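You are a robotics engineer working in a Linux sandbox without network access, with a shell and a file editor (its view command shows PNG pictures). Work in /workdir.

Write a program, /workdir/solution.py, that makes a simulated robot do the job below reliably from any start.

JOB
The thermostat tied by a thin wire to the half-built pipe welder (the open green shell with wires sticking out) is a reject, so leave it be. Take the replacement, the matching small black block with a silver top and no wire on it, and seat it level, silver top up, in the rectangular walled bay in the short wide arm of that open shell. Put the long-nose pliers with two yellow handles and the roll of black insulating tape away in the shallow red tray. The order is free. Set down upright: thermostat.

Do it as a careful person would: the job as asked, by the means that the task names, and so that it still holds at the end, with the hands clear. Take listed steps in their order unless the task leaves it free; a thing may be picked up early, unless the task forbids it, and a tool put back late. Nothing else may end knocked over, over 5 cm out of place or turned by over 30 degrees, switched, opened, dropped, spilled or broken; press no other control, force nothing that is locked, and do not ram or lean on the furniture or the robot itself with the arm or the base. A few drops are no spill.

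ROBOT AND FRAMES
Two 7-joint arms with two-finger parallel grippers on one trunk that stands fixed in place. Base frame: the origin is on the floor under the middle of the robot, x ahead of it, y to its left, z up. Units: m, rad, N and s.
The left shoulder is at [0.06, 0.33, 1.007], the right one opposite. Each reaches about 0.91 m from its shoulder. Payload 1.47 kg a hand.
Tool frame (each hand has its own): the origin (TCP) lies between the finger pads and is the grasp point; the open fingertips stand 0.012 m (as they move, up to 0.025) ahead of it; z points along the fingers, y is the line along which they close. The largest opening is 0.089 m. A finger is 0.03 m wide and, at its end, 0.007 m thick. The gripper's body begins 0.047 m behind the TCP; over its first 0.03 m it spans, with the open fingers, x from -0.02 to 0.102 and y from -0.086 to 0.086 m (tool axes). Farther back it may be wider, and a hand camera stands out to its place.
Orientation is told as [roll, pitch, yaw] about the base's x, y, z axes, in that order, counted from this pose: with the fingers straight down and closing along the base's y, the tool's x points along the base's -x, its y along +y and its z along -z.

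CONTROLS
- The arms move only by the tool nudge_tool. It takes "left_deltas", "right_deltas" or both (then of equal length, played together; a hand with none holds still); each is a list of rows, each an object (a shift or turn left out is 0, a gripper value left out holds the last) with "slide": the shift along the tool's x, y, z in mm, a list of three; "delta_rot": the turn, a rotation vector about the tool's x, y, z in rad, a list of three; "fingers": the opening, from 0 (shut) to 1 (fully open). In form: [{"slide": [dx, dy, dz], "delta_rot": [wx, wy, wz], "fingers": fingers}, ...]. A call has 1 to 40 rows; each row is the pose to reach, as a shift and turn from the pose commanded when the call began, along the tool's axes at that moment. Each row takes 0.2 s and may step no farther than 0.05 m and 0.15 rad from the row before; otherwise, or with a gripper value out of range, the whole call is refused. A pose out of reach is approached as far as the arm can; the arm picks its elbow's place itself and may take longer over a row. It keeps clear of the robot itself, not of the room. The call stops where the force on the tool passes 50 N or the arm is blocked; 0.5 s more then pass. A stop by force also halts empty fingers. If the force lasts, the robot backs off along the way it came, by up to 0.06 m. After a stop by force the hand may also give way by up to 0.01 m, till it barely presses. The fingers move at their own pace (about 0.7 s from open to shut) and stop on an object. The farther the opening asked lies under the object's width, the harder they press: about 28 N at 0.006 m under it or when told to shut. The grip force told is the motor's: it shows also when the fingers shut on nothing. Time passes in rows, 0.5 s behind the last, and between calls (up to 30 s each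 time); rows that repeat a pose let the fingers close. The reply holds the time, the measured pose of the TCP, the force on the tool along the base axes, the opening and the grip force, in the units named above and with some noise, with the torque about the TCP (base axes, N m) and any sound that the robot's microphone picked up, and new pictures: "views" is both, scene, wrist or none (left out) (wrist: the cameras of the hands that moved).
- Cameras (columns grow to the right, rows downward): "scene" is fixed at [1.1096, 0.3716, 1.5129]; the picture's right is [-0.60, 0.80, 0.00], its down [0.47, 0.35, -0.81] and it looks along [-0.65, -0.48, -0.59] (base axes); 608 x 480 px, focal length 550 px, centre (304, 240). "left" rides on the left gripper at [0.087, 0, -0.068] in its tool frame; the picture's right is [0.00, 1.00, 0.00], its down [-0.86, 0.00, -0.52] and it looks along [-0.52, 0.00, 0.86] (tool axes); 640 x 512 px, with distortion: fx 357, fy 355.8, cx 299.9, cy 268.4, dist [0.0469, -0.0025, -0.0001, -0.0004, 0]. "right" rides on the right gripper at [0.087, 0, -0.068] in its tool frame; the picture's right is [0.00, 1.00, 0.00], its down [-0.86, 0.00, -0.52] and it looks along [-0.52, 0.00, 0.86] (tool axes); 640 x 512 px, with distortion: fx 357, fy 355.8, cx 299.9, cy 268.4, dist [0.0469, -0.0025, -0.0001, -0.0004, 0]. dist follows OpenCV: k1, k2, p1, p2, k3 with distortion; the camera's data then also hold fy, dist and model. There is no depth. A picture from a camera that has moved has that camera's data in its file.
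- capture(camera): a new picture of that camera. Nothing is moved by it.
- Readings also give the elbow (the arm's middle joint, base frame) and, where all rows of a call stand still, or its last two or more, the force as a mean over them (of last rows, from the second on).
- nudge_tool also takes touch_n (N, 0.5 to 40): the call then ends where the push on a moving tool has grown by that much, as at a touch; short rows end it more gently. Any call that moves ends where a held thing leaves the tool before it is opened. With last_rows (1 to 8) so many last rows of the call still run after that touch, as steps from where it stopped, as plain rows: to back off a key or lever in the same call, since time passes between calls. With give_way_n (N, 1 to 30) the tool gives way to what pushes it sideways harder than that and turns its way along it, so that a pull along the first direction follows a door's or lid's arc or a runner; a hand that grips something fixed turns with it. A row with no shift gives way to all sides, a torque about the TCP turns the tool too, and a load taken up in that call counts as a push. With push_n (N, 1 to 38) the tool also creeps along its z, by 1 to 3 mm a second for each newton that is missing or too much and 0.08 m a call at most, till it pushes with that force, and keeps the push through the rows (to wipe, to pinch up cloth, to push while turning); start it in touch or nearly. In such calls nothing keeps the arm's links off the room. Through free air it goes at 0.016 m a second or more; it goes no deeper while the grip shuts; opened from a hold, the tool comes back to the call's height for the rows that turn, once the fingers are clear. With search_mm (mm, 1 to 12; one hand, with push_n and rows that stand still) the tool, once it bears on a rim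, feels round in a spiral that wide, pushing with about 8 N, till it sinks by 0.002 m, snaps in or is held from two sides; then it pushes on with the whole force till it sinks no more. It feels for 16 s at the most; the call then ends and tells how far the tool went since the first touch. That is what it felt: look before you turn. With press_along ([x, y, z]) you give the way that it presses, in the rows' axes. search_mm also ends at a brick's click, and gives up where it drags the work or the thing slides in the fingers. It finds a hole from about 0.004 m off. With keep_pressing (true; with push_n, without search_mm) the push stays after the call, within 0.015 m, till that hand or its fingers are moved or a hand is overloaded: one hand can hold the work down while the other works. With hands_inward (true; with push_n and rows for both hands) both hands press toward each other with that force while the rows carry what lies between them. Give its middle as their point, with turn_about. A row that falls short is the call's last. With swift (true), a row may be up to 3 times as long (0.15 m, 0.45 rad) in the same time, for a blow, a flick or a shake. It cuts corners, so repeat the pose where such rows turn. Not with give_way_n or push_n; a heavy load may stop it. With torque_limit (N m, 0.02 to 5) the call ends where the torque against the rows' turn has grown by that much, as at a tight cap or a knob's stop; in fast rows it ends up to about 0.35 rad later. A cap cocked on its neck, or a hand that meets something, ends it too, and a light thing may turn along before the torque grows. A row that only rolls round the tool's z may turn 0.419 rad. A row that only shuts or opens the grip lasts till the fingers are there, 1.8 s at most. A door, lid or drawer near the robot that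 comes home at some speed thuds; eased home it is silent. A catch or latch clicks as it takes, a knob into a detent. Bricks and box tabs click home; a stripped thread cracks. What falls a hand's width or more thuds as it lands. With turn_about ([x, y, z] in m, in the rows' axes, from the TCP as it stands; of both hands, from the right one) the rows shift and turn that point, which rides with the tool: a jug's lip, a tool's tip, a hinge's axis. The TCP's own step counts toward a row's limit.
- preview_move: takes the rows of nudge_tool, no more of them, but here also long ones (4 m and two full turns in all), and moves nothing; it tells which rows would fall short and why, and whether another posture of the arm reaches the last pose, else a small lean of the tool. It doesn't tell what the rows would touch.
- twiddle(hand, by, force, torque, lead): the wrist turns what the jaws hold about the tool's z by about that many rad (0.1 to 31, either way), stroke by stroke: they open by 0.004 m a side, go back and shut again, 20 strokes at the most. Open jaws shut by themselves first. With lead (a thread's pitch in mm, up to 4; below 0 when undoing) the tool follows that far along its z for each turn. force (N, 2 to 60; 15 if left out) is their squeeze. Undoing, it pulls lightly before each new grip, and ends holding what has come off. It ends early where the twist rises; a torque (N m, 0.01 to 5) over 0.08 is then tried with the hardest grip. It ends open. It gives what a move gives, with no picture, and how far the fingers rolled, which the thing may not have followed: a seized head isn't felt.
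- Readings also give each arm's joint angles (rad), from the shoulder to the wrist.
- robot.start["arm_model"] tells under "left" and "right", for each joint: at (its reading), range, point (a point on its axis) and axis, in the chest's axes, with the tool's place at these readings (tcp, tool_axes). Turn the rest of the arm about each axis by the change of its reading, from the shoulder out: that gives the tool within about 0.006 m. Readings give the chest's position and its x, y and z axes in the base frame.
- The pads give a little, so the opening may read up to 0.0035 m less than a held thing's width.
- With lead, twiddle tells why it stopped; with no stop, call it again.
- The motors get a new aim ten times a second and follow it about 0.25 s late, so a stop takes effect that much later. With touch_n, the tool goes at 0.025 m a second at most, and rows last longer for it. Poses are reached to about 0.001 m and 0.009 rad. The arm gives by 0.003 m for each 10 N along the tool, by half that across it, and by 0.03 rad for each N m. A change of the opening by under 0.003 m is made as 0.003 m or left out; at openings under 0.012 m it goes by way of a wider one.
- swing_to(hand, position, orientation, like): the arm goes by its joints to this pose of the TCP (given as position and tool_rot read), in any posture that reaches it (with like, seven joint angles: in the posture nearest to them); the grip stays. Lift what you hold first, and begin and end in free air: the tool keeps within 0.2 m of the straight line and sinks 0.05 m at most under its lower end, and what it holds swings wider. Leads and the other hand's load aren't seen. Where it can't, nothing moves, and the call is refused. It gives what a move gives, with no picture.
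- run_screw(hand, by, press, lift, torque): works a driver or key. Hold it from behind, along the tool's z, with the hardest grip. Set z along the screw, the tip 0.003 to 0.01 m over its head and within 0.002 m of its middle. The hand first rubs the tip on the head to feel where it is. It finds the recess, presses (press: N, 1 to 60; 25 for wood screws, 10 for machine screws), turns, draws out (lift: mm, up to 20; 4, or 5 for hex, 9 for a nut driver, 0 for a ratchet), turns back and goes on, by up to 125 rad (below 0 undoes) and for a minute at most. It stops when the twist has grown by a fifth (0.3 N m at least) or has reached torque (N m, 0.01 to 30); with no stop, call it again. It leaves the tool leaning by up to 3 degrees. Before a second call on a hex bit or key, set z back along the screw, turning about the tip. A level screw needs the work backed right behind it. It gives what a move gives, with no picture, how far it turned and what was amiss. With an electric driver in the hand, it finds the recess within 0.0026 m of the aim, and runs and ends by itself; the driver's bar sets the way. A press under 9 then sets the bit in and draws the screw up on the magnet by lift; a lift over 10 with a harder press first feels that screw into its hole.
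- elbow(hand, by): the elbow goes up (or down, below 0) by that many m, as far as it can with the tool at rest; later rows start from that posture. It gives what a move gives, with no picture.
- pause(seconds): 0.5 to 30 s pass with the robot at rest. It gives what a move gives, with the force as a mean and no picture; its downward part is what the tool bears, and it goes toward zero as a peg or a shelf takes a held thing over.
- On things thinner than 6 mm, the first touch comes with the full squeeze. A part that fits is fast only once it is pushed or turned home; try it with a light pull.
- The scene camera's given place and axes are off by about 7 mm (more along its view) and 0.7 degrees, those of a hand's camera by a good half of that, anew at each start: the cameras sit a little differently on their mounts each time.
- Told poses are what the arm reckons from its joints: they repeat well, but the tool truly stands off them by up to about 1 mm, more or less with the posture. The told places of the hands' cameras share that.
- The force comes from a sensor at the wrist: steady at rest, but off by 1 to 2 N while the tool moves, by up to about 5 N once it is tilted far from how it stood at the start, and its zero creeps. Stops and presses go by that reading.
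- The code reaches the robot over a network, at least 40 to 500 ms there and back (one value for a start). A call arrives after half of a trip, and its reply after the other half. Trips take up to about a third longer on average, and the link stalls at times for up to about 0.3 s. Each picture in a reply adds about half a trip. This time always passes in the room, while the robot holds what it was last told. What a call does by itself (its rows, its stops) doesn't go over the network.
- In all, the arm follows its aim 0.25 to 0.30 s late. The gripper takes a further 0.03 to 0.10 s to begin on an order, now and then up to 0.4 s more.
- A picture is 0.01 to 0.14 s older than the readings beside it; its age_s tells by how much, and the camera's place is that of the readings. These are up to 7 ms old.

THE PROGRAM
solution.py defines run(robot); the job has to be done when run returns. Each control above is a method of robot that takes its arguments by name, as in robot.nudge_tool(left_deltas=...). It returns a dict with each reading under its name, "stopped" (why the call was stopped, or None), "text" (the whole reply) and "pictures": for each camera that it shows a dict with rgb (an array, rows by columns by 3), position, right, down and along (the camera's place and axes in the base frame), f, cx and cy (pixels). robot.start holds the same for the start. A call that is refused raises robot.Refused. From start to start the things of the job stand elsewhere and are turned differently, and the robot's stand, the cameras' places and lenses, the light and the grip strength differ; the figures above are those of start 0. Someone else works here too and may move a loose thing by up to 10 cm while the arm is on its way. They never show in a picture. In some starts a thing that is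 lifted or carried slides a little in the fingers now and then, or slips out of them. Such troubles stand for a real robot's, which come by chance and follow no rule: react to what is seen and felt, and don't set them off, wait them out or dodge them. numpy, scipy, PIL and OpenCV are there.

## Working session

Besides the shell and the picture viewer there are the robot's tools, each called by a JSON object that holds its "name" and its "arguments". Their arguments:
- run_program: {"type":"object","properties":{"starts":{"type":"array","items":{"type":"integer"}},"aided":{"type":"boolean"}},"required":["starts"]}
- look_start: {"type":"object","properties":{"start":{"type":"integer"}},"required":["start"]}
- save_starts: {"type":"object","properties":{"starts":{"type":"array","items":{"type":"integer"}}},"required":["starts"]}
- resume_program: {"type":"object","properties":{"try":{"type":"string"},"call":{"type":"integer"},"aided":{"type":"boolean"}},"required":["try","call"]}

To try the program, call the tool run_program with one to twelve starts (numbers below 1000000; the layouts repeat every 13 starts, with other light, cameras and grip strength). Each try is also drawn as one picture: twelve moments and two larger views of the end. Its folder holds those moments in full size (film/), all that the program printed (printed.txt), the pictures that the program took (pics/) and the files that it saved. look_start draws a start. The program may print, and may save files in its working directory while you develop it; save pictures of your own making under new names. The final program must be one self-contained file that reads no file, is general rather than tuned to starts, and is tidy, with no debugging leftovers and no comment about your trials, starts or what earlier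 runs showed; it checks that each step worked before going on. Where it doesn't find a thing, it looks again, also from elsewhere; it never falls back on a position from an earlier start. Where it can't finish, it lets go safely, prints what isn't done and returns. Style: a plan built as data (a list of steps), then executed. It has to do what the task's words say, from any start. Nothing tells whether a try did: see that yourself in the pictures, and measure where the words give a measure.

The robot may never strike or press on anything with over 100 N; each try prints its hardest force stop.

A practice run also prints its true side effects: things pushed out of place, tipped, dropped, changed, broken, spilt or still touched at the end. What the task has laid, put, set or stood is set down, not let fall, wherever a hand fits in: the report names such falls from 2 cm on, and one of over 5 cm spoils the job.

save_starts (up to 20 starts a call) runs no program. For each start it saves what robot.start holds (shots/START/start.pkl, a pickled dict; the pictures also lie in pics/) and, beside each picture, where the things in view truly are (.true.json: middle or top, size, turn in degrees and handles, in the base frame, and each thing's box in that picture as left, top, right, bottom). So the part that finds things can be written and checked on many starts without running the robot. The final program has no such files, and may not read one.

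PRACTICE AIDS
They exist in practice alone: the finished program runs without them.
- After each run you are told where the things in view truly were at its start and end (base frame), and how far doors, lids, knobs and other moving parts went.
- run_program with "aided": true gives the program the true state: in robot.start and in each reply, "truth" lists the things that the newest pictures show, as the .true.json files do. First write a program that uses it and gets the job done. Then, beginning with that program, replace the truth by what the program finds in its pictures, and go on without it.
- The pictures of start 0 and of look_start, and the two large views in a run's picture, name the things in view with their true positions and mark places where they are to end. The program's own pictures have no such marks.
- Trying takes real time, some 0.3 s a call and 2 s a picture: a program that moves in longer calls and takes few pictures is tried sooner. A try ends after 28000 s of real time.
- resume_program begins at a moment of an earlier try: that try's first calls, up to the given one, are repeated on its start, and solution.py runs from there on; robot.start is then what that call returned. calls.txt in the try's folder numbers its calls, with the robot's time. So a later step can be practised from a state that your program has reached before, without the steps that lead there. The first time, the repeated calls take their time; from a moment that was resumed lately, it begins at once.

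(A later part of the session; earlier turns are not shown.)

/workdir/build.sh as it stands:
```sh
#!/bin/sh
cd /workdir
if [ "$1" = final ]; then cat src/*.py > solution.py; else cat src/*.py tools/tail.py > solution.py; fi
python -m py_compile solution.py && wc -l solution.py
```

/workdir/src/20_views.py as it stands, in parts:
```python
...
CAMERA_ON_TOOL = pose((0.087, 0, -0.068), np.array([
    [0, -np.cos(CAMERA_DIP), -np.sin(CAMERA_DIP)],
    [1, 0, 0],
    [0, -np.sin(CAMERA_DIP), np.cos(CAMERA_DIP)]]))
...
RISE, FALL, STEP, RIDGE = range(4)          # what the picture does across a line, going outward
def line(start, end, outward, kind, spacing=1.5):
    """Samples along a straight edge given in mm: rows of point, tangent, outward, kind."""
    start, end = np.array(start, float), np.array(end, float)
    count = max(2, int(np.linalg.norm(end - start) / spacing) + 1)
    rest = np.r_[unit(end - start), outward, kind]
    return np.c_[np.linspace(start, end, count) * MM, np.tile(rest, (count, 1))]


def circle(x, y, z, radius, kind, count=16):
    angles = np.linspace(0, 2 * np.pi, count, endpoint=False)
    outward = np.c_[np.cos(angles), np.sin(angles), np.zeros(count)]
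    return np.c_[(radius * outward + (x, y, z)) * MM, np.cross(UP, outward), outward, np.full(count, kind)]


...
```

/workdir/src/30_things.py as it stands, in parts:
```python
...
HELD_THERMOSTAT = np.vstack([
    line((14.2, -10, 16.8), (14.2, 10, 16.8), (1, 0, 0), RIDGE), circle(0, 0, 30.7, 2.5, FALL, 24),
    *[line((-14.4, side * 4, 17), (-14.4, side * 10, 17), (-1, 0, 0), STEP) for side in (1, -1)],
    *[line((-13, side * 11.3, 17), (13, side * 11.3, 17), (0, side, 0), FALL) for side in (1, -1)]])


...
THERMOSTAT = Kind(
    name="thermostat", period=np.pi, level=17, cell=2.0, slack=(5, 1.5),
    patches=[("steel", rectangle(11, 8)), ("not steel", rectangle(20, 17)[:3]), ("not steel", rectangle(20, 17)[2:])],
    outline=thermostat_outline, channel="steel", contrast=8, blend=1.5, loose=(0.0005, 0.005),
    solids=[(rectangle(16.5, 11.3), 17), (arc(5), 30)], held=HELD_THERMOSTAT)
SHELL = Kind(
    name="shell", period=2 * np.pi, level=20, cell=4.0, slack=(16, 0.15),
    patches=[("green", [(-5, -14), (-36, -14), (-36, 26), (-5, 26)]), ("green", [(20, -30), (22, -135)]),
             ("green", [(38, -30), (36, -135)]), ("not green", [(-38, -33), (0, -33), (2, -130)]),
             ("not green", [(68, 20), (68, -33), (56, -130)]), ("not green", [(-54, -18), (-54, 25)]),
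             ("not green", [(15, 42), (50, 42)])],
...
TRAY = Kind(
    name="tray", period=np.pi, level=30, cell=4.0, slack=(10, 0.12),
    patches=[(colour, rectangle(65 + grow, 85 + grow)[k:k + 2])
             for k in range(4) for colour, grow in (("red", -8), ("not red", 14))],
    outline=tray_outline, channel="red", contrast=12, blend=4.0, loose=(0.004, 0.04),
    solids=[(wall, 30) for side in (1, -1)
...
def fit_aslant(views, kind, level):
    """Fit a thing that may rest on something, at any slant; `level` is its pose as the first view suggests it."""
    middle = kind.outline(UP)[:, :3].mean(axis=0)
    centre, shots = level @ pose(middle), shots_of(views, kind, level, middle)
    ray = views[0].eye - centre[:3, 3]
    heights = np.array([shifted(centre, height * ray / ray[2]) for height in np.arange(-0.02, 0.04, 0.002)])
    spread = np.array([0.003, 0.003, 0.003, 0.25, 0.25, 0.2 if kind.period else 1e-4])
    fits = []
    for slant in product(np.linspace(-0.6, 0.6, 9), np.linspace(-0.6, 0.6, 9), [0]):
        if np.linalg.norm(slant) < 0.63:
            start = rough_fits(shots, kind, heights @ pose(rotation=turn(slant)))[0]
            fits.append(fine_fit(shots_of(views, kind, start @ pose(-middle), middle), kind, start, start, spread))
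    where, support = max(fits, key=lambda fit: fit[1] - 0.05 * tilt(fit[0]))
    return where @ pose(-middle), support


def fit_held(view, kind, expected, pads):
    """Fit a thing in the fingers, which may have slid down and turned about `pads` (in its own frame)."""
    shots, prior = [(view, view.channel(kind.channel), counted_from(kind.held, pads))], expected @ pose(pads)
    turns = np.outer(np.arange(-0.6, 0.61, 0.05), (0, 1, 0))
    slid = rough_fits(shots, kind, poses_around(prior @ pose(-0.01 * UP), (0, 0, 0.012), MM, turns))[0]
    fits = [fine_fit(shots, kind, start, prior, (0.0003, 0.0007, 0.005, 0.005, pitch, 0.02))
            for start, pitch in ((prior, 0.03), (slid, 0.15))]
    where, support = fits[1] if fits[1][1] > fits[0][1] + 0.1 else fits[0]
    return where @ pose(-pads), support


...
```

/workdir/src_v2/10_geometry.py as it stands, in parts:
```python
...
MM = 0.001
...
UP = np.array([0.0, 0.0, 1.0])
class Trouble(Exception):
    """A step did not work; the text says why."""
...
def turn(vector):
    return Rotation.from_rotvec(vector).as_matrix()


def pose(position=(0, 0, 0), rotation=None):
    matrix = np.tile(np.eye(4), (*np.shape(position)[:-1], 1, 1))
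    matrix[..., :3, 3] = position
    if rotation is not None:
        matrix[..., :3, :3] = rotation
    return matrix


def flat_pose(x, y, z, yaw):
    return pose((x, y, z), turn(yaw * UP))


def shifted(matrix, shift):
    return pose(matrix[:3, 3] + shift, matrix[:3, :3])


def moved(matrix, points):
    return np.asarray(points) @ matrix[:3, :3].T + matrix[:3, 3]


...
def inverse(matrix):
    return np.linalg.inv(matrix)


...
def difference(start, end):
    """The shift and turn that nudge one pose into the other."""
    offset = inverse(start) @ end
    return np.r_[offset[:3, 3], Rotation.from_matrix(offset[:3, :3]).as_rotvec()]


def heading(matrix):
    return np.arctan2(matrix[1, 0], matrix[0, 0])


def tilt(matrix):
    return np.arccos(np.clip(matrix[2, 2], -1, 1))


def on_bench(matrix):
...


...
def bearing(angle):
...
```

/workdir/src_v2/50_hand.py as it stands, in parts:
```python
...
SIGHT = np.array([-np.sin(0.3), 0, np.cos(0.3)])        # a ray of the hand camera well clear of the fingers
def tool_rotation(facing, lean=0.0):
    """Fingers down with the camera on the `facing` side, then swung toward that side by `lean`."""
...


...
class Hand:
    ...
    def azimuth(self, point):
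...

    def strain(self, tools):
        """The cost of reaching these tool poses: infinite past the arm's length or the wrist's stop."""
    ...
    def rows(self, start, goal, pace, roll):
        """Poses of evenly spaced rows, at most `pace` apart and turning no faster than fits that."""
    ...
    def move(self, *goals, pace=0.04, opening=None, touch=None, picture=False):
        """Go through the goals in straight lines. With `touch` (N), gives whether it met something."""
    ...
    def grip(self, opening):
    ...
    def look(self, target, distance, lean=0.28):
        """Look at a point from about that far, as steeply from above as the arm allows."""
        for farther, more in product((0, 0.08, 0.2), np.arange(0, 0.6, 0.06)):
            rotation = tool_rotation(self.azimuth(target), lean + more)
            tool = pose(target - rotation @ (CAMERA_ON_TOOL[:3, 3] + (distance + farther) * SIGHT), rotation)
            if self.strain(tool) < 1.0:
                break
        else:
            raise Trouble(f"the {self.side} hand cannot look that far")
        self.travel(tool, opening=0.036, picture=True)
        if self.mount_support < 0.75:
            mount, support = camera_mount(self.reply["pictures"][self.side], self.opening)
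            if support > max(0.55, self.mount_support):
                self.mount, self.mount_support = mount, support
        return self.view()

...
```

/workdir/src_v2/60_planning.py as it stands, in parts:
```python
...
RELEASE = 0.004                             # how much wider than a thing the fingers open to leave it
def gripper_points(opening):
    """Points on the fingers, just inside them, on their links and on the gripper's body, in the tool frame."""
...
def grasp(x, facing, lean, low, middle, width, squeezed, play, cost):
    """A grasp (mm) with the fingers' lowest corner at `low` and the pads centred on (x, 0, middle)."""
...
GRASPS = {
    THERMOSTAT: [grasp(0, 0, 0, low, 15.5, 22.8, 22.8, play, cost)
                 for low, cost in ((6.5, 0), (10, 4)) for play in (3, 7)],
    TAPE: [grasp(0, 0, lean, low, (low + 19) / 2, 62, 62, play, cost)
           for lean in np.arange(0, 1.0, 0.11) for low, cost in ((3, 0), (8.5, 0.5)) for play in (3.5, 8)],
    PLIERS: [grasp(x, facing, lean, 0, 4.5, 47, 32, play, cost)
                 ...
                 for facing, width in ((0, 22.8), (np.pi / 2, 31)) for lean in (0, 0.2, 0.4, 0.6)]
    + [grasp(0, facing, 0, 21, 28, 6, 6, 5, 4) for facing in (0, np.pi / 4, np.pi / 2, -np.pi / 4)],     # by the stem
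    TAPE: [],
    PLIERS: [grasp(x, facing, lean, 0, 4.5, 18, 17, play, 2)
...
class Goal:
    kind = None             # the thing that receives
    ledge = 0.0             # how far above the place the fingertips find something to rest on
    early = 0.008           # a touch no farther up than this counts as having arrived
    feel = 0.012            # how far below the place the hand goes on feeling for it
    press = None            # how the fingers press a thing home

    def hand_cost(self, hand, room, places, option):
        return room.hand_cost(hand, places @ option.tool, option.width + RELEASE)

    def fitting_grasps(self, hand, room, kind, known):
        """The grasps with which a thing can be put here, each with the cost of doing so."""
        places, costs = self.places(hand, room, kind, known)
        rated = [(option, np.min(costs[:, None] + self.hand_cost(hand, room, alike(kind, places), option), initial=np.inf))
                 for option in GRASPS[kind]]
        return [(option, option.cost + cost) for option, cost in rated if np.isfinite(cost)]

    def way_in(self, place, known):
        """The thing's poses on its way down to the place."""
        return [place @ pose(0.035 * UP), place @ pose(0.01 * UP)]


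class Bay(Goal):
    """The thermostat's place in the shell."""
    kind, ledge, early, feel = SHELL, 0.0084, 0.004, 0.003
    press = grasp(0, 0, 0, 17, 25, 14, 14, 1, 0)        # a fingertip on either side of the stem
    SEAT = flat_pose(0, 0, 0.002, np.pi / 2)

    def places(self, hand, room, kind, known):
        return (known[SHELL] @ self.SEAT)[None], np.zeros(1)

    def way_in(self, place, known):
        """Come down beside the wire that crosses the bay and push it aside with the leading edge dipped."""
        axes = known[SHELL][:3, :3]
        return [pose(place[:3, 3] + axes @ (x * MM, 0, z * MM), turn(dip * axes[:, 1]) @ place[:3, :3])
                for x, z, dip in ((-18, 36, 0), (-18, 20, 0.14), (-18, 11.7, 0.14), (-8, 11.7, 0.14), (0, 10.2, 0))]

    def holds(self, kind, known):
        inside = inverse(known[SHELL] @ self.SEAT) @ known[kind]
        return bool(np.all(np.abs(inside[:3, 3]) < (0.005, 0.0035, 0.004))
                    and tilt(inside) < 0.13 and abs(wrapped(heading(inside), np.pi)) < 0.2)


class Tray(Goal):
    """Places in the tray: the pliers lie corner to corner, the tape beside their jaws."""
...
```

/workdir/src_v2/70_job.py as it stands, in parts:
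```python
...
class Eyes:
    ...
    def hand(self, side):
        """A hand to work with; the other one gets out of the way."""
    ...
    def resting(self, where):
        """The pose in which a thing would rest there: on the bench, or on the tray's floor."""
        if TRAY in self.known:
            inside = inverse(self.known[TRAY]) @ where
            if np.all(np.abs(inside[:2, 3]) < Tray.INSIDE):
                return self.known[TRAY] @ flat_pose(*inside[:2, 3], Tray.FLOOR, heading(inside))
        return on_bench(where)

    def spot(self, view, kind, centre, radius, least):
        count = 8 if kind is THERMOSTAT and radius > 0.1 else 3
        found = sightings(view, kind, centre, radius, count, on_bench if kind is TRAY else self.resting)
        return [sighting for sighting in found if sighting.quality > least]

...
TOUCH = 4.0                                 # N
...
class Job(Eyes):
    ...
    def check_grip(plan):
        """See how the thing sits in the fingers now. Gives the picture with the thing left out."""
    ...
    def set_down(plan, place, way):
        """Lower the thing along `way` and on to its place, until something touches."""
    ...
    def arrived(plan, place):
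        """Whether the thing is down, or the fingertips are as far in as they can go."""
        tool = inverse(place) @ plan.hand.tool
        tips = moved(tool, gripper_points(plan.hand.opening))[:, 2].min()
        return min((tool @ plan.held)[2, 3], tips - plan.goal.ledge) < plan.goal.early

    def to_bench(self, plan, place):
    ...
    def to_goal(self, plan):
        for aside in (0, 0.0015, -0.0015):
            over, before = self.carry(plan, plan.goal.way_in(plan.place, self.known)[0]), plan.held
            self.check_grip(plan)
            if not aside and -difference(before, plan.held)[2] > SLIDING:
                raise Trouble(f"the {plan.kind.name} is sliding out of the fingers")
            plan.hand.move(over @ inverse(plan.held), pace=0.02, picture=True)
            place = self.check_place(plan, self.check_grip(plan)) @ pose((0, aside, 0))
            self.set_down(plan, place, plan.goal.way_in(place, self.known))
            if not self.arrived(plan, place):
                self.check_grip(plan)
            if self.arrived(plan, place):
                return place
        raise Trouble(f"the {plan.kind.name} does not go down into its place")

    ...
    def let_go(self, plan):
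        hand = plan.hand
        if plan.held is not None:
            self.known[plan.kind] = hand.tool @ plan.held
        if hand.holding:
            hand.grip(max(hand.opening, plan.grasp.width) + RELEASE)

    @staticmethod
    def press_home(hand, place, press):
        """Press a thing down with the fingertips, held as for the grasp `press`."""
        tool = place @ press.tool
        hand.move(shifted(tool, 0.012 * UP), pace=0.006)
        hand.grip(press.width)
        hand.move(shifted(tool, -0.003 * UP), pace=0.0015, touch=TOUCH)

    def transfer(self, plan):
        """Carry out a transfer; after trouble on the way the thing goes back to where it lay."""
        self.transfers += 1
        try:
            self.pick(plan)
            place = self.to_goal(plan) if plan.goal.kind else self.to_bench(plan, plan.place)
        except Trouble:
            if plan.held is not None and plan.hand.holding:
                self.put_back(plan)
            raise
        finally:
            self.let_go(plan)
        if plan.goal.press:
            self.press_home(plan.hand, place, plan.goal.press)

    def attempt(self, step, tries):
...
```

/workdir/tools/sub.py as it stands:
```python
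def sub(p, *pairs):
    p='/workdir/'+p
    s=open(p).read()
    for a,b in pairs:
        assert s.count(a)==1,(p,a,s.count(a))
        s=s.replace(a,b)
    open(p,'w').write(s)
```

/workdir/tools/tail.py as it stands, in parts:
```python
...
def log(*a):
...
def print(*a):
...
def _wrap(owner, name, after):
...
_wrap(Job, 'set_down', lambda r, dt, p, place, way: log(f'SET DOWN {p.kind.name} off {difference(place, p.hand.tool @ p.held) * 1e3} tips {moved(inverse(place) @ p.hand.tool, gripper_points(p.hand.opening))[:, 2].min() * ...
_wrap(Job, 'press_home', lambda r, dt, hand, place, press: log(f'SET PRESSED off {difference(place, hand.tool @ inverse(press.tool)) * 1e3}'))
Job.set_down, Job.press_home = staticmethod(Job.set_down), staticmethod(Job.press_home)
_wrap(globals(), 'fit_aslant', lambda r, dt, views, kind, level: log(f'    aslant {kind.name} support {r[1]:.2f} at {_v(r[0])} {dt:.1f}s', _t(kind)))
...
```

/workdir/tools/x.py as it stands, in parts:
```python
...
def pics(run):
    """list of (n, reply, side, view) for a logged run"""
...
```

```bash
cd /workdir/tools; python - <<'EOF'
from sub import sub
sub('src/30_things.py',
('''    line((14.2, -10, 16.8), (14.2, 10, 16.8), (1, 0, 0), RIDGE), circle(0, 0, 30.7, 2.5, FALL, 24),
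    *[line((-14.4, side * 4, 17), (-14.4, side * 10, 17), (-1, 0, 0), STEP) for side in (1, -1)],
    *[line((-13, side * 11.3, 17), (13, side * 11.3, 17), (0, side, 0), FALL) for side in (1, -1)]])
''','''    line((14.3, -10, 16.8), (14.3, 10, 16.8), (1, 0, 0), RIDGE, 0.8), line((13, -9, 0), (13, 9, 0), (1, 0, 0), STEP),
    *[line((13, side * 10.8, 2), (13, side * 10.8, 11), (0, side, 0), STEP) for side in (1, -1)],
    circle(0, 0, 30.7, 2.8, STEP, 20)])
'''),
('fit[1] - 0.05 * tilt(fit[0])','fit[1] - 0.1 * tilt(fit[0])'),
('(0.0003, 0.0007, 0.005, 0.005, pitch, 0.02)','(0.0003, 0.0007, 0.005, 0.005, pitch, 0.05)'))
sub('src/60_planning.py',
('''    THERMOSTAT: [grasp(0, 0, 0, low, 15.5, 22.8, 22.8, play, cost)
                 for low, cost in ((6.5, 0), (10, 4)) for play in (3, 7)],
''','''    THERMOSTAT: [grasp(0, 0, 0, low, 26, 6, 6, 5, cost) for low, cost in ((20.7, 0), (23, 4))],     # by the stem
'''),
('''    + [grasp(0, facing, 0, 21, 28, 6, 6, 5, 4) for facing in (0, np.pi / 4, np.pi / 2, -np.pi / 4)],     # by the stem
''','''    + [grasp(0, facing, lean, 20.7, 26, 6, 6, 5, 2) for facing in np.arange(4) * np.pi / 4 for lean in (0, 0.25, 0.5)],
'''),
('''    ledge = 0.0             # how far above the place the fingertips find something to rest on
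''',''),
('''    press = None            # how the fingers press a thing home
''',''),
('''    def way_in(self, place, known):
        """The thing's poses on its way down to the place."""
''','''    def gauge(self, place, known):
        """Where the thing can touch down on its way in, to show how low it hangs; or None."""

    def way_in(self, place, known):
        """The thing's poses on its way down to the place."""
'''),
('''    kind, ledge, early, feel = SHELL, 0.0084, 0.004, 0.003
    press = grasp(0, 0, 0, 17, 25, 14, 14, 1, 0)        # a fingertip on either side of the stem
    SEAT = flat_pose(0, 0, 0.002, np.pi / 2)
''','''    kind, early, feel = SHELL, 0.0015, 0.004
    FLOOR, INSIDE = 0.002, np.array([0.013, 0.0185])
    SEAT = flat_pose(0, 0, FLOOR, np.pi / 2)
'''),
('''    def way_in(self, place, known):
        """Come down beside the wire that crosses the bay and push it aside with the leading edge dipped."""
        axes = known[SHELL][:3, :3]
        return [pose(place[:3, 3] + axes @ (x * MM, 0, z * MM), turn(dip * axes[:, 1]) @ place[:3, :3])
                for x, z, dip in ((-18, 36, 0), (-18, 20, 0.14), (-18, 11.7, 0.14), (-8, 11.7, 0.14), (0, 10.2, 0))]
''','''    def gauge(self, place, known):
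        """On the boss beside the bay."""
        return shifted(place, known[SHELL][:3, :3] @ (-18, 0, 10.3) * MM)

    def way_in(self, place, known):
        """Come down beside the wire that crosses the bay, and push it out just above the bay's walls."""
        return [shifted(place, known[SHELL][:3, :3] @ (x, 0, z) * MM)
                for x, z in ((-18, 36), (-18, 11.5), (-9, 11.5), (-4, 10), (5, 10), (0.5, 9.5), (0.5, 3))]
'''))
sub('src/70_job.py',
('''        """The pose in which a thing would rest there: on the bench, or on the tray's floor."""
        if TRAY in self.known:
            inside = inverse(self.known[TRAY]) @ where
            if np.all(np.abs(inside[:2, 3]) < Tray.INSIDE):
                return self.known[TRAY] @ flat_pose(*inside[:2, 3], Tray.FLOOR, heading(inside))
        return on_bench(where)
''','''        """The pose in which a thing would rest there: on the floor of the tray or the bay, or on the bench."""
        for goal in (goal for goal in (Tray, Bay) if goal.kind in self.known):
            inside = inverse(self.known[goal.kind]) @ where
            if np.all(np.abs(inside[:2, 3]) < goal.INSIDE):
                return self.known[goal.kind] @ flat_pose(*inside[:2, 3], goal.FLOOR, heading(inside))
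        return on_bench(where)
'''),
("on_bench if kind is TRAY else self.resting)","on_bench if kind in (TRAY, SHELL) else self.resting)"),
('''        """Whether the thing is down, or the fingertips are as far in as they can go."""
        tool = inverse(place) @ plan.hand.tool
        tips = moved(tool, gripper_points(plan.hand.opening))[:, 2].min()
        return min((tool @ plan.held)[2, 3], tips - plan.goal.ledge) < plan.goal.early
''','''        """Whether the thing is down, or the fingertips are."""
        tool = inverse(place) @ plan.hand.tool
        tips = moved(tool, gripper_points(plan.hand.opening))[:, 2].min()
        return min((tool @ plan.held)[2, 3], tips) < plan.goal.early

    def feel_grip(self, plan, gauge):
        """Touch the thing down at `gauge` and learn from that how low it hangs. Gives whether it got there."""
        self.set_down(plan, gauge, [shifted(gauge, 0.004 * UP)])
        where = plan.hand.tool @ plan.held
        error = where[2, 3] - gauge[2, 3]
        if error < plan.goal.feel:
            plan.held = inverse(plan.hand.tool) @ shifted(where, -error * UP)
        return error < plan.goal.feel
'''),
('''            self.set_down(plan, place, plan.goal.way_in(place, self.known))
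            if not self.arrived(plan, place):
                self.check_grip(plan)
            if self.arrived(plan, place):
                return place
''','''            gauge = plan.goal.gauge(place, self.known)
            if gauge is None or self.feel_grip(plan, gauge):
                self.set_down(plan, place, plan.goal.way_in(place, self.known)[1:])
            if not self.arrived(plan, place):
                self.check_grip(plan)
            if self.arrived(plan, place):
                return
'''),
('''            hand.grip(max(hand.opening, plan.grasp.width) + RELEASE)

    @staticmethod
    def press_home(hand, place, press):
        """Press a thing down with the fingertips, held as for the grasp `press`."""
        tool = place @ press.tool
        hand.move(shifted(tool, 0.012 * UP), pace=0.006)
        hand.grip(press.width)
        hand.move(shifted(tool, -0.003 * UP), pace=0.0015, touch=TOUCH)
''','''            hand.grip(max(hand.opening, plan.grasp.width, 0.01) + RELEASE)
'''),
('''            place = self.to_goal(plan) if plan.goal.kind else self.to_bench(plan, plan.place)
''','''            if plan.goal.kind:
                self.to_goal(plan)
            else:
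                self.to_bench(plan, plan.place)
'''),
('''        if plan.goal.press:
            self.press_home(plan.hand, place, plan.goal.press)
''',''))
sub('tools/tail.py',('''_wrap(Job, 'press_home', lambda r, dt, hand, place, press: log(f'SET PRESSED off {difference(place, hand.tool @ inverse(press.tool)) * 1e3}'))
Job.set_down, Job.press_home = staticmethod(Job.set_down), staticmethod(Job.press_home)''','Job.set_down = staticmethod(Job.set_down)'))
EOF
cat > h3.py <<'EOF'
from x import *
g=GRASPS[THERMOSTAT][0]
for run in sys.argv[1:]:
    V=pics(run); rows=[]
    for n,v in V.items():
        if v.reply[v.side+'_gripper_force']>10 and v.reply[v.side+'_gripper_width']<0.008:
            v.clear[3:-3,3:-3]=1
            w=v.tool@inverse(g.tool); out=[]
            for dz in (0,0.003,0.007):
                e=shifted(w,dz*UP); f,s=fit_held(v,THERMOSTAT,e,g.pads); out+=[s]+list(difference(w@pose(g.pads),f@pose(g.pads))[[2,4,5]]*1e3)
            rows.append(out)
    np.set_printoptions(precision=2,linewidth=200);print(np.array(rows)[::2])
EOF
python h3.py 020_start77 020_start3 020_start38
```

```text
[[  0.8    1.01  16.15  27.35   0.79   1.4   -0.19  27.66   0.82   1.15  14.96  31.77]
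 [  0.92  -0.91   3.06  21.4    0.92  -0.85   3.79  21.51   0.92  -0.77   4.08  21.41]
 [  0.93  -0.48 -24.53   9.34   0.9   -0.53 -24.36   8.42   0.93  -0.61 -28.24   8.47]
 [  0.94  -0.82 -33.1   11.79   0.94  -0.92 -36.77  11.14   0.93  -1.01 -37.38  10.8 ]]
[[  0.94  -0.57  29.63 -10.9    0.94  -0.52  32.96 -12.44   0.94  -0.48  33.21 -12.34]
 [  0.92   0.76  -1.98   3.43   0.92   0.79  -2.55   4.16   0.92   0.84  -1.62   3.28]
 [  0.92  -1.36 -29.4    5.9    0.91  -1.48 -32.68   5.58   0.92  -1.6  -33.13   5.06]
 [  0.92  -0.01  -8.08  -5.76   0.88   0.01  -6.76  -6.05   0.92   0.03  -8.67  -5.89]
 [  0.69   2.19 511.77 -15.12   0.7    2.28 510.46 -15.92   0.71   2.37 509.6  -15.37]]
[[  0.92  -0.61  13.41 -16.65   0.92  -0.59  13.6  -15.03   0.92  -0.56  14.09 -15.01]
 [  0.93  -0.03 -23.52   4.39   0.94  -0.11 -26.21   4.81   0.94  -0.19 -27.12   4.62]
 [  0.93  -0.21  24.3    0.54   0.91  -0.09  26.79   1.39   0.91   0.03  27.95   1.84]
 [  0.89  -1.05 -21.57  -0.78   0.88  -1.1  -24.15  -0.86   0.89  -1.15 -24.31  -2.1 ]]
```

```bash
cd /workdir/tools; python - <<'EOF'
from sub import sub
sub('src/50_hand.py',
('''        """Look at a point from about that far, as steeply from above as the arm allows."""
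        for farther, more in product((0, 0.08, 0.2), np.arange(0, 0.6, 0.06)):
            rotation = tool_rotation(self.azimuth(target), lean + more)
            tool = pose(target - rotation @ (CAMERA_ON_TOOL[:3, 3] + (distance + farther) * SIGHT), rotation)
            if self.strain(tool) < 1.0:
                break
        else:
            raise Trouble(f"the {self.side} hand cannot look that far")
''','''        """Look at a point from about that far, as nearly and as steeply from above as the arm allows."""
        facing = self.azimuth(target)
        for short, farther, more in product(np.arange(0, 1, 0.1), (0, 0.08, 0.2), np.arange(0, 0.6, 0.06)):
            rotation, aim = tool_rotation(facing, lean + more), target - short * bearing(facing)
            tool = pose(aim - rotation @ (CAMERA_ON_TOOL[:3, 3] + (distance + farther) * SIGHT), rotation)
            if self.strain(tool) < 1.0:
                break
'''))
EOF
cd ..; ./build.sh
```

```text
1440 solution.py
```

{"name": "run_program", "arguments": {"starts": [24,27,28,30,90,38], "aided": true}}

```text
start 24: the program ran to its end; ended at 451 s after 148 calls; force stops 0; side effects: none; picture: runs/021_start24/film.png
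truly, at the start (base frame, m): spare thermostat middle [0.637, 0.009, 0.815], turned -112.0 degrees; thermostat bay of the half-built welder top [0.632, 0.229, 0.802], turned -73.0 degrees; long-nose pliers middle [0.738, -0.078, 0.805], turned -176.0 degrees; thermostat tray middle [0.819, -0.167, 0.817], turned -90.0 degrees; insulating tape middle [0.912, -0.503, 0.811], turned 15.0 degrees; cord brown core middle [0.661, 0.207, 0.822]; black lamp link middle [0.655, 0.231, 0.813]; half-built pipe welder middle [0.639, 0.222, 0.82], turned -73.0 degrees; short red lamp lead middle [0.665, 0.247, 0.826]; rubber band middle [0.641, 0.295, 0.822]; short lead sleeve middle [0.669, 0.255, 0.829], turned -23.0 degrees; bubble wrap middle [0.638, 0.322, 0.82], its own corners [[0.642, 0.369, 0.817], [0.662, 0.295, 0.827], [0.68, 0.283, 0.826], [0.65, 0.365, 0.809]], 44% lying open; long red lamp lead middle [0.702, 0.216, 0.825]; cord blue core middle [0.709, 0.197, 0.823]; taped sheet of dot stickers middle [0.582, 0.305, 0.754], its own corners [[0.568, 0.34, 0.72], [0.568, 0.27, 0.72], [0.598, 0.27, 0.788], [0.598, 0.34, 0.788]], 46% lying open; splice sleeve middle [0.718, 0.213, 0.827], turned -23.0 degrees
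truly, at the end (base frame, m): spare thermostat middle [0.633, 0.228, 0.817], turned -73.0 degrees; thermostat bay of the half-built welder top [0.634, 0.229, 0.802], turned -72.0 degrees; long-nose pliers middle [0.747, -0.09, 0.812], turned -144.0 degrees; thermostat tray middle [0.819, -0.172, 0.815], turned -88.0 degrees; insulating tape middle [0.866, -0.187, 0.813], turned 2.0 degrees; bubble wrap middle [0.644, 0.496, 0.813], its own corners [[0.648, 0.451, 0.819], [0.612, 0.519, 0.822], [0.605, 0.514, 0.808], [0.642, 0.451, 0.808]], 39% lying open; taped sheet of dot stickers middle [0.587, 0.41, 0.768], its own corners [[0.577, 0.43, 0.748], [0.577, 0.39, 0.748], [0.598, 0.39, 0.788], [0.598, 0.43, 0.788]], 53% lying open; wrapped heating plate middle [0.645, 0.504, 0.811], turned 118.0 degrees; bubble wrap middle [0.639, 0.322, 0.82], its own corners [[0.643, 0.37, 0.817], [0.664, 0.295, 0.827], [0.682, 0.283, 0.826], [0.651, 0.365, 0.809]], 44% lying open; steel stand foot middle [0.672, 0.423, 0.809], turned -63.0 degrees; rubber band middle [0.643, 0.296, 0.822]; half-built pipe welder middle [0.641, 0.222, 0.82], turned -72.0 degrees; wide sleeve middle [0.693, 0.394, 0.801], turned -33.0 degrees; flat heat sink middle [0.718, 0.458, 0.808], turned 36.0 degrees; short red lamp lead middle [0.666, 0.248, 0.826]; smoothing paddle middle [0.716, 0.474, 0.82], turned 44.0 degrees
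truly, parts that move: long-nose pliers moving arm turns from 0 (shut) to -14 (open) degrees: 0 at the start, -14 to 0 on the way, 0 at the end; finished welder dial turns from 0 (shut) to 240 (open) degrees: 0 at the start, 0 to 0 on the way, 0 at the end
put the long-nose pliers in the red tray: the pliers is sliding out of the fingers; looking again
put the long-nose pliers in the red tray: the right arm stopped in row 3 (right hand): the held thing left the tool; the commanded pose is now the measured one; looking again
put the long-nose pliers in the red tray: the pliers is nowhere to be seen
put the long-nose pliers in the red tray: the pliers is nowhere to be seen
put the long-nose pliers in the red tray: the pliers is nowhere to be seen
put the long-nose pliers in the red tray: the pliers is nowhere to be seen
done: seat the spare thermostat in the shell's bay
done: put the insulating tape in the red tray
NOT DONE: put the long-nose pliers in the red tray

start 27: the program ran to its end; ended at 298 s after 86 calls; force stops 0; side effects: none; picture: runs/021_start27/film.png
truly, at the start (base frame, m): spare thermostat middle [0.586, -0.013, 0.815], turned 55.0 degrees; thermostat bay of the half-built welder top [0.582, 0.229, 0.802], turned -73.0 degrees; long-nose pliers middle [0.642, -0.078, 0.805], turned -178.0 degrees; thermostat tray middle [0.8, -0.188, 0.818], turned -1.0 degrees; insulating tape middle [0.721, -0.316, 0.813], turned 125.0 degrees; long-nose pliers moving arm middle [0.615, -0.1, 0.805], turned to 0.0 degrees (shut 0.0, open -14.0); cord brown core middle [0.611, 0.207, 0.822]; short red lamp lead middle [0.615, 0.247, 0.826]; half-built pipe welder middle [0.589, 0.222, 0.82], turned -73.0 degrees; short lead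 sleeve middle [0.619, 0.255, 0.829], turned -23.0 degrees; rubber band middle [0.591, 0.295, 0.822]; long red lamp lead middle [0.652, 0.216, 0.825]; cord blue core middle [0.659, 0.197, 0.823]; bubble wrap middle [0.588, 0.322, 0.82], its own corners [[0.592, 0.369, 0.817], [0.612, 0.295, 0.827], [0.63, 0.283, 0.826], [0.6, 0.365, 0.809]], 44% lying open; splice sleeve middle [0.668, 0.213, 0.827], turned -23.0 degrees; finished welder flex middle [0.703, -0.347, 0.806]
truly, at the end (base frame, m): spare thermostat middle [0.584, 0.227, 0.817], turned -73.0 degrees; thermostat bay of the half-built welder top [0.585, 0.229, 0.802], turned -72.0 degrees; long-nose pliers middle [0.794, -0.172, 0.825], turned -139.0 degrees; thermostat tray middle [0.8, -0.188, 0.818], turned -1.0 degrees; insulating tape middle [0.775, -0.136, 0.815], turned 52.0 degrees; taped sheet of dot stickers middle [0.537, 0.41, 0.768], its own corners [[0.527, 0.43, 0.748], [0.527, 0.39, 0.748], [0.548, 0.39, 0.788], [0.548, 0.43, 0.788]], 53% lying open; bubble wrap middle [0.588, 0.322, 0.82], its own corners [[0.592, 0.37, 0.817], [0.614, 0.295, 0.827], [0.632, 0.284, 0.826], [0.6, 0.365, 0.809]], 45% lying open; steel stand foot middle [0.622, 0.423, 0.809], turned -63.0 degrees; rubber band middle [0.592, 0.295, 0.822]; wide sleeve middle [0.643, 0.394, 0.801], turned -33.0 degrees; half-built pipe welder middle [0.591, 0.222, 0.82], turned -72.0 degrees; taped sheet of dot stickers middle [0.532, 0.305, 0.754], its own corners [[0.518, 0.34, 0.72], [0.518, 0.27, 0.72], [0.548, 0.27, 0.788], [0.548, 0.34, 0.788]], 46% lying open; short lead sleeve middle [0.621, 0.256, 0.83], turned -22.0 degrees; short red lamp lead middle [0.616, 0.248, 0.826]; solder wire middle [0.694, 0.425, 0.82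]; meter mode key middle [0.724, 0.362, 0.858], slid to -0.0 (shut 0.0, open 0.002)
truly, parts that move: long-nose pliers moving arm turns from 0 (shut) to -14 (open) degrees: 0 at the start, -14 to 0 on the way, 0 at the end; meter mode key slides from 0 (shut) to 2 (open) mm: -0 at the start, -0 to -0 on the way, -0 at the end
put the long-nose pliers in the red tray: the right arm stopped in row 13 (right hand): the held thing left the tool; the commanded pose is now the measured one; looking again
put the long-nose pliers in the red tray: there is no way to move the pliers
put the long-nose pliers in the red tray: there is no way to move the pliers
put the long-nose pliers in the red tray: there is no way to move the pliers
done: seat the spare thermostat in the shell's bay
done: put the insulating tape in the red tray
NOT DONE: put the long-nose pliers in the red tray

start 28: the program ran to its end; ended at 233 s after 68 calls; force stops 0; side effects: none; picture: runs/021_start28/film.png
truly, at the start (base frame, m): spare thermostat middle [0.532, 0.051, 0.815], turned -93.0 degrees; thermostat bay of the half-built welder top [0.532, 0.229, 0.802], turned -73.0 degrees; long-nose pliers middle [0.621, -0.081, 0.805], turned 179.0 degrees; thermostat tray middle [0.725, -0.209, 0.816], turned -19.0 degrees; insulating tape middle [0.569, -0.4, 0.809], turned -118.0 degrees; cord brown core middle [0.561, 0.207, 0.822]; black lamp link middle [0.555, 0.231, 0.813]; short red lamp lead middle [0.565, 0.247, 0.826]; short lead sleeve middle [0.569, 0.255, 0.829], turned -23.0 degrees; half-built pipe welder middle [0.539, 0.222, 0.82], turned -73.0 degrees; cord blue core middle [0.609, 0.197, 0.823]; long red lamp lead middle [0.602, 0.216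, 0.825]; cord grommet middle [0.616, 0.106, 0.808], turned -76.0 degrees; splice sleeve middle [0.618, 0.213, 0.827], turned -23.0 degrees; rubber band middle [0.541, 0.295, 0.822]; long-nose pliers moving arm middle [0.593, -0.102, 0.805], turned to 0.0 degrees (shut 0.0, open -14.0)
truly, at the end (base frame, m): spare thermostat middle [0.533, 0.228, 0.817], turned -73.0 degrees; thermostat bay of the half-built welder top [0.534, 0.23, 0.802], turned -72.0 degrees; long-nose pliers middle [0.706, -0.186, 0.815], turned -92.0 degrees; thermostat tray middle [0.727, -0.193, 0.818], turned -31.0 degrees; insulating tape middle [0.762, -0.183, 0.817], turned -104.0 degrees; rubber band middle [0.536, 0.521, 0.814]; bubble wrap middle [0.544, 0.497, 0.813], its own corners [[0.548, 0.451, 0.819], [0.512, 0.519, 0.822], [0.505, 0.514, 0.808], [0.542, 0.451, 0.808]], 39% lying open; wrapped heating plate middle [0.545, 0.504, 0.811], turned 118.0 degrees; bubble wrap middle [0.539, 0.322, 0.82], its own corners [[0.543, 0.37, 0.817], [0.564, 0.296, 0.827], [0.582, 0.284, 0.826], [0.55, 0.366, 0.809]], 45% lying open; steel stand foot middle [0.572, 0.423, 0.809], turned -63.0 degrees; taped sheet of dot stickers middle [0.487, 0.41, 0.768], its own corners [[0.477, 0.43, 0.748], [0.477, 0.39, 0.748], [0.498, 0.39, 0.788], [0.498, 0.43, 0.788]], 53% lying open; rubber band middle [0.543, 0.296, 0.822]; flat heat sink middle [0.6, 0.535, 0.808], turned 45.0 degrees; flat heat sink middle [0.618, 0.458, 0.808], turned 36.0 degrees; half-built pipe welder middle [0.541, 0.222, 0.82], turned -72.0 degrees; smoothing paddle middle [0.616, 0.474, 0.82], turned 44.0 degrees
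truly, parts that move: long-nose pliers moving arm turns from 0 (shut) to -14 (open) degrees: 0 at the start, -14 to 0 on the way, 0 at the end; finished welder dial turns from 0 (shut) to 240 (open) degrees: 0 at the start, 0 to 0 on the way, 0 at the end
done: seat the spare thermostat in the shell's bay
done: put the insulating tape in the red tray
done: put the long-nose pliers in the red tray

start 30: the program ran to its end; ended at 309 s after 111 calls; force stops 0; side effects: none; picture: runs/021_start30/film.png
truly, at the start (base frame, m): spare thermostat middle [0.66, 0.03, 0.815], turned 73.0 degrees; thermostat bay of the half-built welder top [0.632, 0.279, 0.802], turned -73.0 degrees; long-nose pliers middle [0.692, -0.028, 0.805], turned -178.0 degrees; thermostat tray middle [0.818, -0.122, 0.817], turned -91.0 degrees; insulating tape middle [0.676, -0.203, 0.809], turned -59.0 degrees; cord brown core middle [0.661, 0.257, 0.822]; black lamp link middle [0.655, 0.281, 0.813]; short red lamp lead middle [0.664, 0.298, 0.826]; half-built pipe welder middle [0.639, 0.272, 0.82], turned -73.0 degrees; short lead sleeve middle [0.669, 0.305, 0.829], turned -23.0 degrees; rubber band middle [0.641, 0.345, 0.822]; long red lamp lead middle [0.702, 0.266, 0.825]; bubble wrap middle [0.638, 0.372, 0.82], its own corners [[0.642, 0.419, 0.817], [0.662, 0.345, 0.827], [0.68, 0.333, 0.826], [0.65, 0.415, 0.809]], 44% lying open; cord blue core middle [0.709, 0.247, 0.823]; splice sleeve middle [0.718, 0.263, 0.827], turned -23.0 degrees; thermostat capillary middle [0.703, 0.313, 0.823]
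truly, at the end (base frame, m): spare thermostat middle [0.637, 0.28, 0.817], turned 108.0 degrees; thermostat bay of the half-built welder top [0.638, 0.279, 0.802], turned -70.0 degrees; long-nose pliers middle [0.811, -0.106, 0.809], turned -149.0 degrees; thermostat tray middle [0.817, -0.122, 0.815], turned -92.0 degrees; insulating tape middle [0.862, -0.133, 0.813], turned -60.0 degrees; bubble wrap middle [0.639, 0.372, 0.82], its own corners [[0.641, 0.42, 0.817], [0.665, 0.346, 0.827], [0.683, 0.335, 0.826], [0.649, 0.416, 0.809]], 45% lying open; taped sheet of dot stickers middle [0.587, 0.461, 0.768], its own corners [[0.577, 0.481, 0.748], [0.577, 0.441, 0.748], [0.598, 0.441, 0.788], [0.598, 0.481, 0.788]], 53% lying open; rubber band middle [0.644, 0.346, 0.822]; bubble wrap middle [0.644, 0.547, 0.813], its own corners [[0.648, 0.501, 0.819], [0.612, 0.569, 0.822], [0.605, 0.564, 0.808], [0.642, 0.501, 0.808]], 39% lying open; rubber band middle [0.636, 0.571, 0.814]; wrapped heating plate middle [0.645, 0.554, 0.811], turned 118.0 degrees; steel stand foot middle [0.672, 0.473, 0.809], turned -63.0 degrees; taped sheet of dot stickers middle [0.582, 0.355, 0.754], its own corners [[0.568, 0.39, 0.72], [0.568, 0.32, 0.72], [0.598, 0.32, 0.788], [0.598, 0.39, 0.788]], 46% lying open; half-built pipe welder middle [0.645, 0.272, 0.82], turned -70.0 degrees; short lead sleeve middle [0.673, 0.306, 0.83], turned -19.0 degrees; short red lamp lead middle [0.669, 0.299, 0.826]
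truly, parts that move: long-nose pliers moving arm turns from 0 (shut) to -14 (open) degrees: 0 at the start, -14 to 0 on the way, 0 at the end; finished welder dial turns from 0 (shut) to 240 (open) degrees: 0 at the start, 0 to 0 on the way, 0 at the end
seat the spare thermostat in the shell's bay: the thermostat does not go down into its place; looking again
seat the spare thermostat in the shell's bay: the left arm stopped in row 6 (left hand): the held thing left the tool; the commanded pose is now the measured one; looking again
done: seat the spare thermostat in the shell's bay
done: put the insulating tape in the red tray
done: put the long-nose pliers in the red tray

start 90: the program ran to its end; ended at 244 s after 82 calls; force stops 0; side effects: none; picture: runs/021_start90/film.png
truly, at the start (base frame, m): spare thermostat middle [0.627, -0.084, 0.815], turned 163.0 degrees; thermostat bay of the half-built welder top [0.632, 0.229, 0.802], turned -73.0 degrees; long-nose pliers middle [0.684, -0.035, 0.805], turned -176.0 degrees; thermostat tray middle [0.835, -0.197, 0.821], turned 20.0 degrees; insulating tape middle [0.651, -0.21, 0.809], turned 38.0 degrees; long-nose pliers moving arm middle [0.658, -0.058, 0.805], turned to 0.0 degrees (shut 0.0, open -14.0); cord brown core middle [0.667, 0.21, 0.823]
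truly, at the end (base frame, m): spare thermostat middle [0.633, 0.229, 0.818], turned 106.0 degrees; thermostat bay of the half-built welder top [0.634, 0.229, 0.802], turned -72.0 degrees; long-nose pliers middle [0.84, -0.184, 0.81], turned 146.0 degrees; thermostat tray middle [0.834, -0.194, 0.817], turned 20.0 degrees; insulating tape middle [0.827, -0.238, 0.823], turned -5.0 degrees; bubble wrap middle [0.644, 0.496, 0.813], its own corners [[0.648, 0.451, 0.819], [0.612, 0.519, 0.822], [0.605, 0.514, 0.808], [0.642, 0.451, 0.808]], 39% lying open; taped sheet of dot stickers middle [0.587, 0.41, 0.768], its own corners [[0.577, 0.43, 0.748], [0.577, 0.39, 0.748], [0.598, 0.39, 0.788], [0.598, 0.43, 0.788]], 53% lying open; wrapped heating plate middle [0.645, 0.504, 0.811], turned 118.0 degrees; bubble wrap middle [0.638, 0.322, 0.82], its own corners [[0.642, 0.37, 0.817], [0.663, 0.295, 0.827], [0.681, 0.284, 0.826], [0.65, 0.365, 0.809]], 44% lying open; steel stand foot middle [0.672, 0.423, 0.809], turned -63.0 degrees; rubber band middle [0.642, 0.295, 0.822]; taped sheet of dot stickers middle [0.582, 0.305, 0.754], its own corners [[0.568, 0.34, 0.72], [0.568, 0.27, 0.72], [0.598, 0.27, 0.788], [0.598, 0.34, 0.788]], 46% lying open; half-built pipe welder middle [0.641, 0.222, 0.82], turned -72.0 degrees; wide sleeve middle [0.693, 0.394, 0.801], turned -33.0 degrees; flat heat sink middle [0.7, 0.535, 0.808], turned 45.0 degrees; short lead sleeve middle [0.67, 0.256, 0.829], turned -22.0 degrees
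truly, parts that move: long-nose pliers moving arm turns from 0 (shut) to -14 (open) degrees: 0 at the start, -14 to 0 on the way, 0 at the end
done: seat the spare thermostat in the shell's bay
done: put the insulating tape in the red tray
done: put the long-nose pliers in the red tray

start 38: the program ran to its end; ended at 246 s after 89 calls; force stops 0; side effects: none; picture: runs/021_start38/film.png
truly, at the start (base frame, m): spare thermostat middle [0.627, -0.084, 0.815], turned 163.0 degrees; thermostat bay of the half-built welder top [0.632, 0.229, 0.802], turned -73.0 degrees; long-nose pliers middle [0.684, -0.035, 0.805], turned -176.0 degrees; thermostat tray middle [0.835, -0.197, 0.821], turned 20.0 degrees; insulating tape middle [0.651, -0.21, 0.809], turned 38.0 degrees; long-nose pliers moving arm middle [0.658, -0.058, 0.805], turned to 0.0 degrees (shut 0.0, open -14.0); cord brown core middle [0.667, 0.21, 0.823]; short red lamp lead middle [0.665, 0.247, 0.826]; half-built pipe welder middle [0.639, 0.222, 0.82], turned -73.0 degrees; short lead sleeve middle [0.669, 0.255, 0.829], turned -23.0 degrees; rubber band middle [0.641, 0.295, 0.822]
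truly, at the end (base frame, m): spare thermostat middle [0.636, 0.23, 0.817], turned 108.0 degrees; thermostat bay of the half-built welder top [0.637, 0.23, 0.802], turned -70.0 degrees; long-nose pliers middle [0.842, -0.183, 0.81], turned 147.0 degrees; thermostat tray middle [0.836, -0.196, 0.816], turned 20.0 degrees; insulating tape middle [0.83, -0.239, 0.822], turned -7.0 degrees; bubble wrap middle [0.644, 0.496, 0.813], its own corners [[0.648, 0.451, 0.819], [0.612, 0.519, 0.822], [0.605, 0.514, 0.808], [0.642, 0.451, 0.808]], 39% lying open; taped sheet of dot stickers middle [0.587, 0.41, 0.768], its own corners [[0.577, 0.43, 0.748], [0.577, 0.39, 0.748], [0.598, 0.39, 0.788], [0.598, 0.43, 0.788]], 53% lying open; bubble wrap middle [0.638, 0.322, 0.82], its own corners [[0.64, 0.37, 0.817], [0.664, 0.297, 0.827], [0.682, 0.285, 0.826], [0.648, 0.366, 0.809]], 45% lying open; steel stand foot middle [0.672, 0.423, 0.809], turned -63.0 degrees; rubber band middle [0.643, 0.296, 0.822]; taped sheet of dot stickers middle [0.582, 0.305, 0.754], its own corners [[0.568, 0.34, 0.72], [0.568, 0.27, 0.72], [0.598, 0.27, 0.788], [0.598, 0.34, 0.788]], 46% lying open; half-built pipe welder middle [0.644, 0.222, 0.82], turned -70.0 degrees; wide sleeve middle [0.693, 0.394, 0.801], turned -33.0 degrees; short lead sleeve middle [0.672, 0.257, 0.83], turned -19.0 degrees; flat heat sink middle [0.718, 0.458, 0.808], turned 36.0 degrees; short red lamp lead middle [0.669, 0.249, 0.826]
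truly, parts that move: long-nose pliers moving arm turns from 0 (shut) to -14 (open) degrees: 0 at the start, -14 to 0 on the way, 0 at the end; finished welder dial turns from 0 (shut) to 240 (open) degrees: 0 at the start, 0 to 0 on the way, 0 at the end
done: seat the spare thermostat in the shell's bay
done: put the insulating tape in the red tray
done: put the long-nose pliers in the red tray
```

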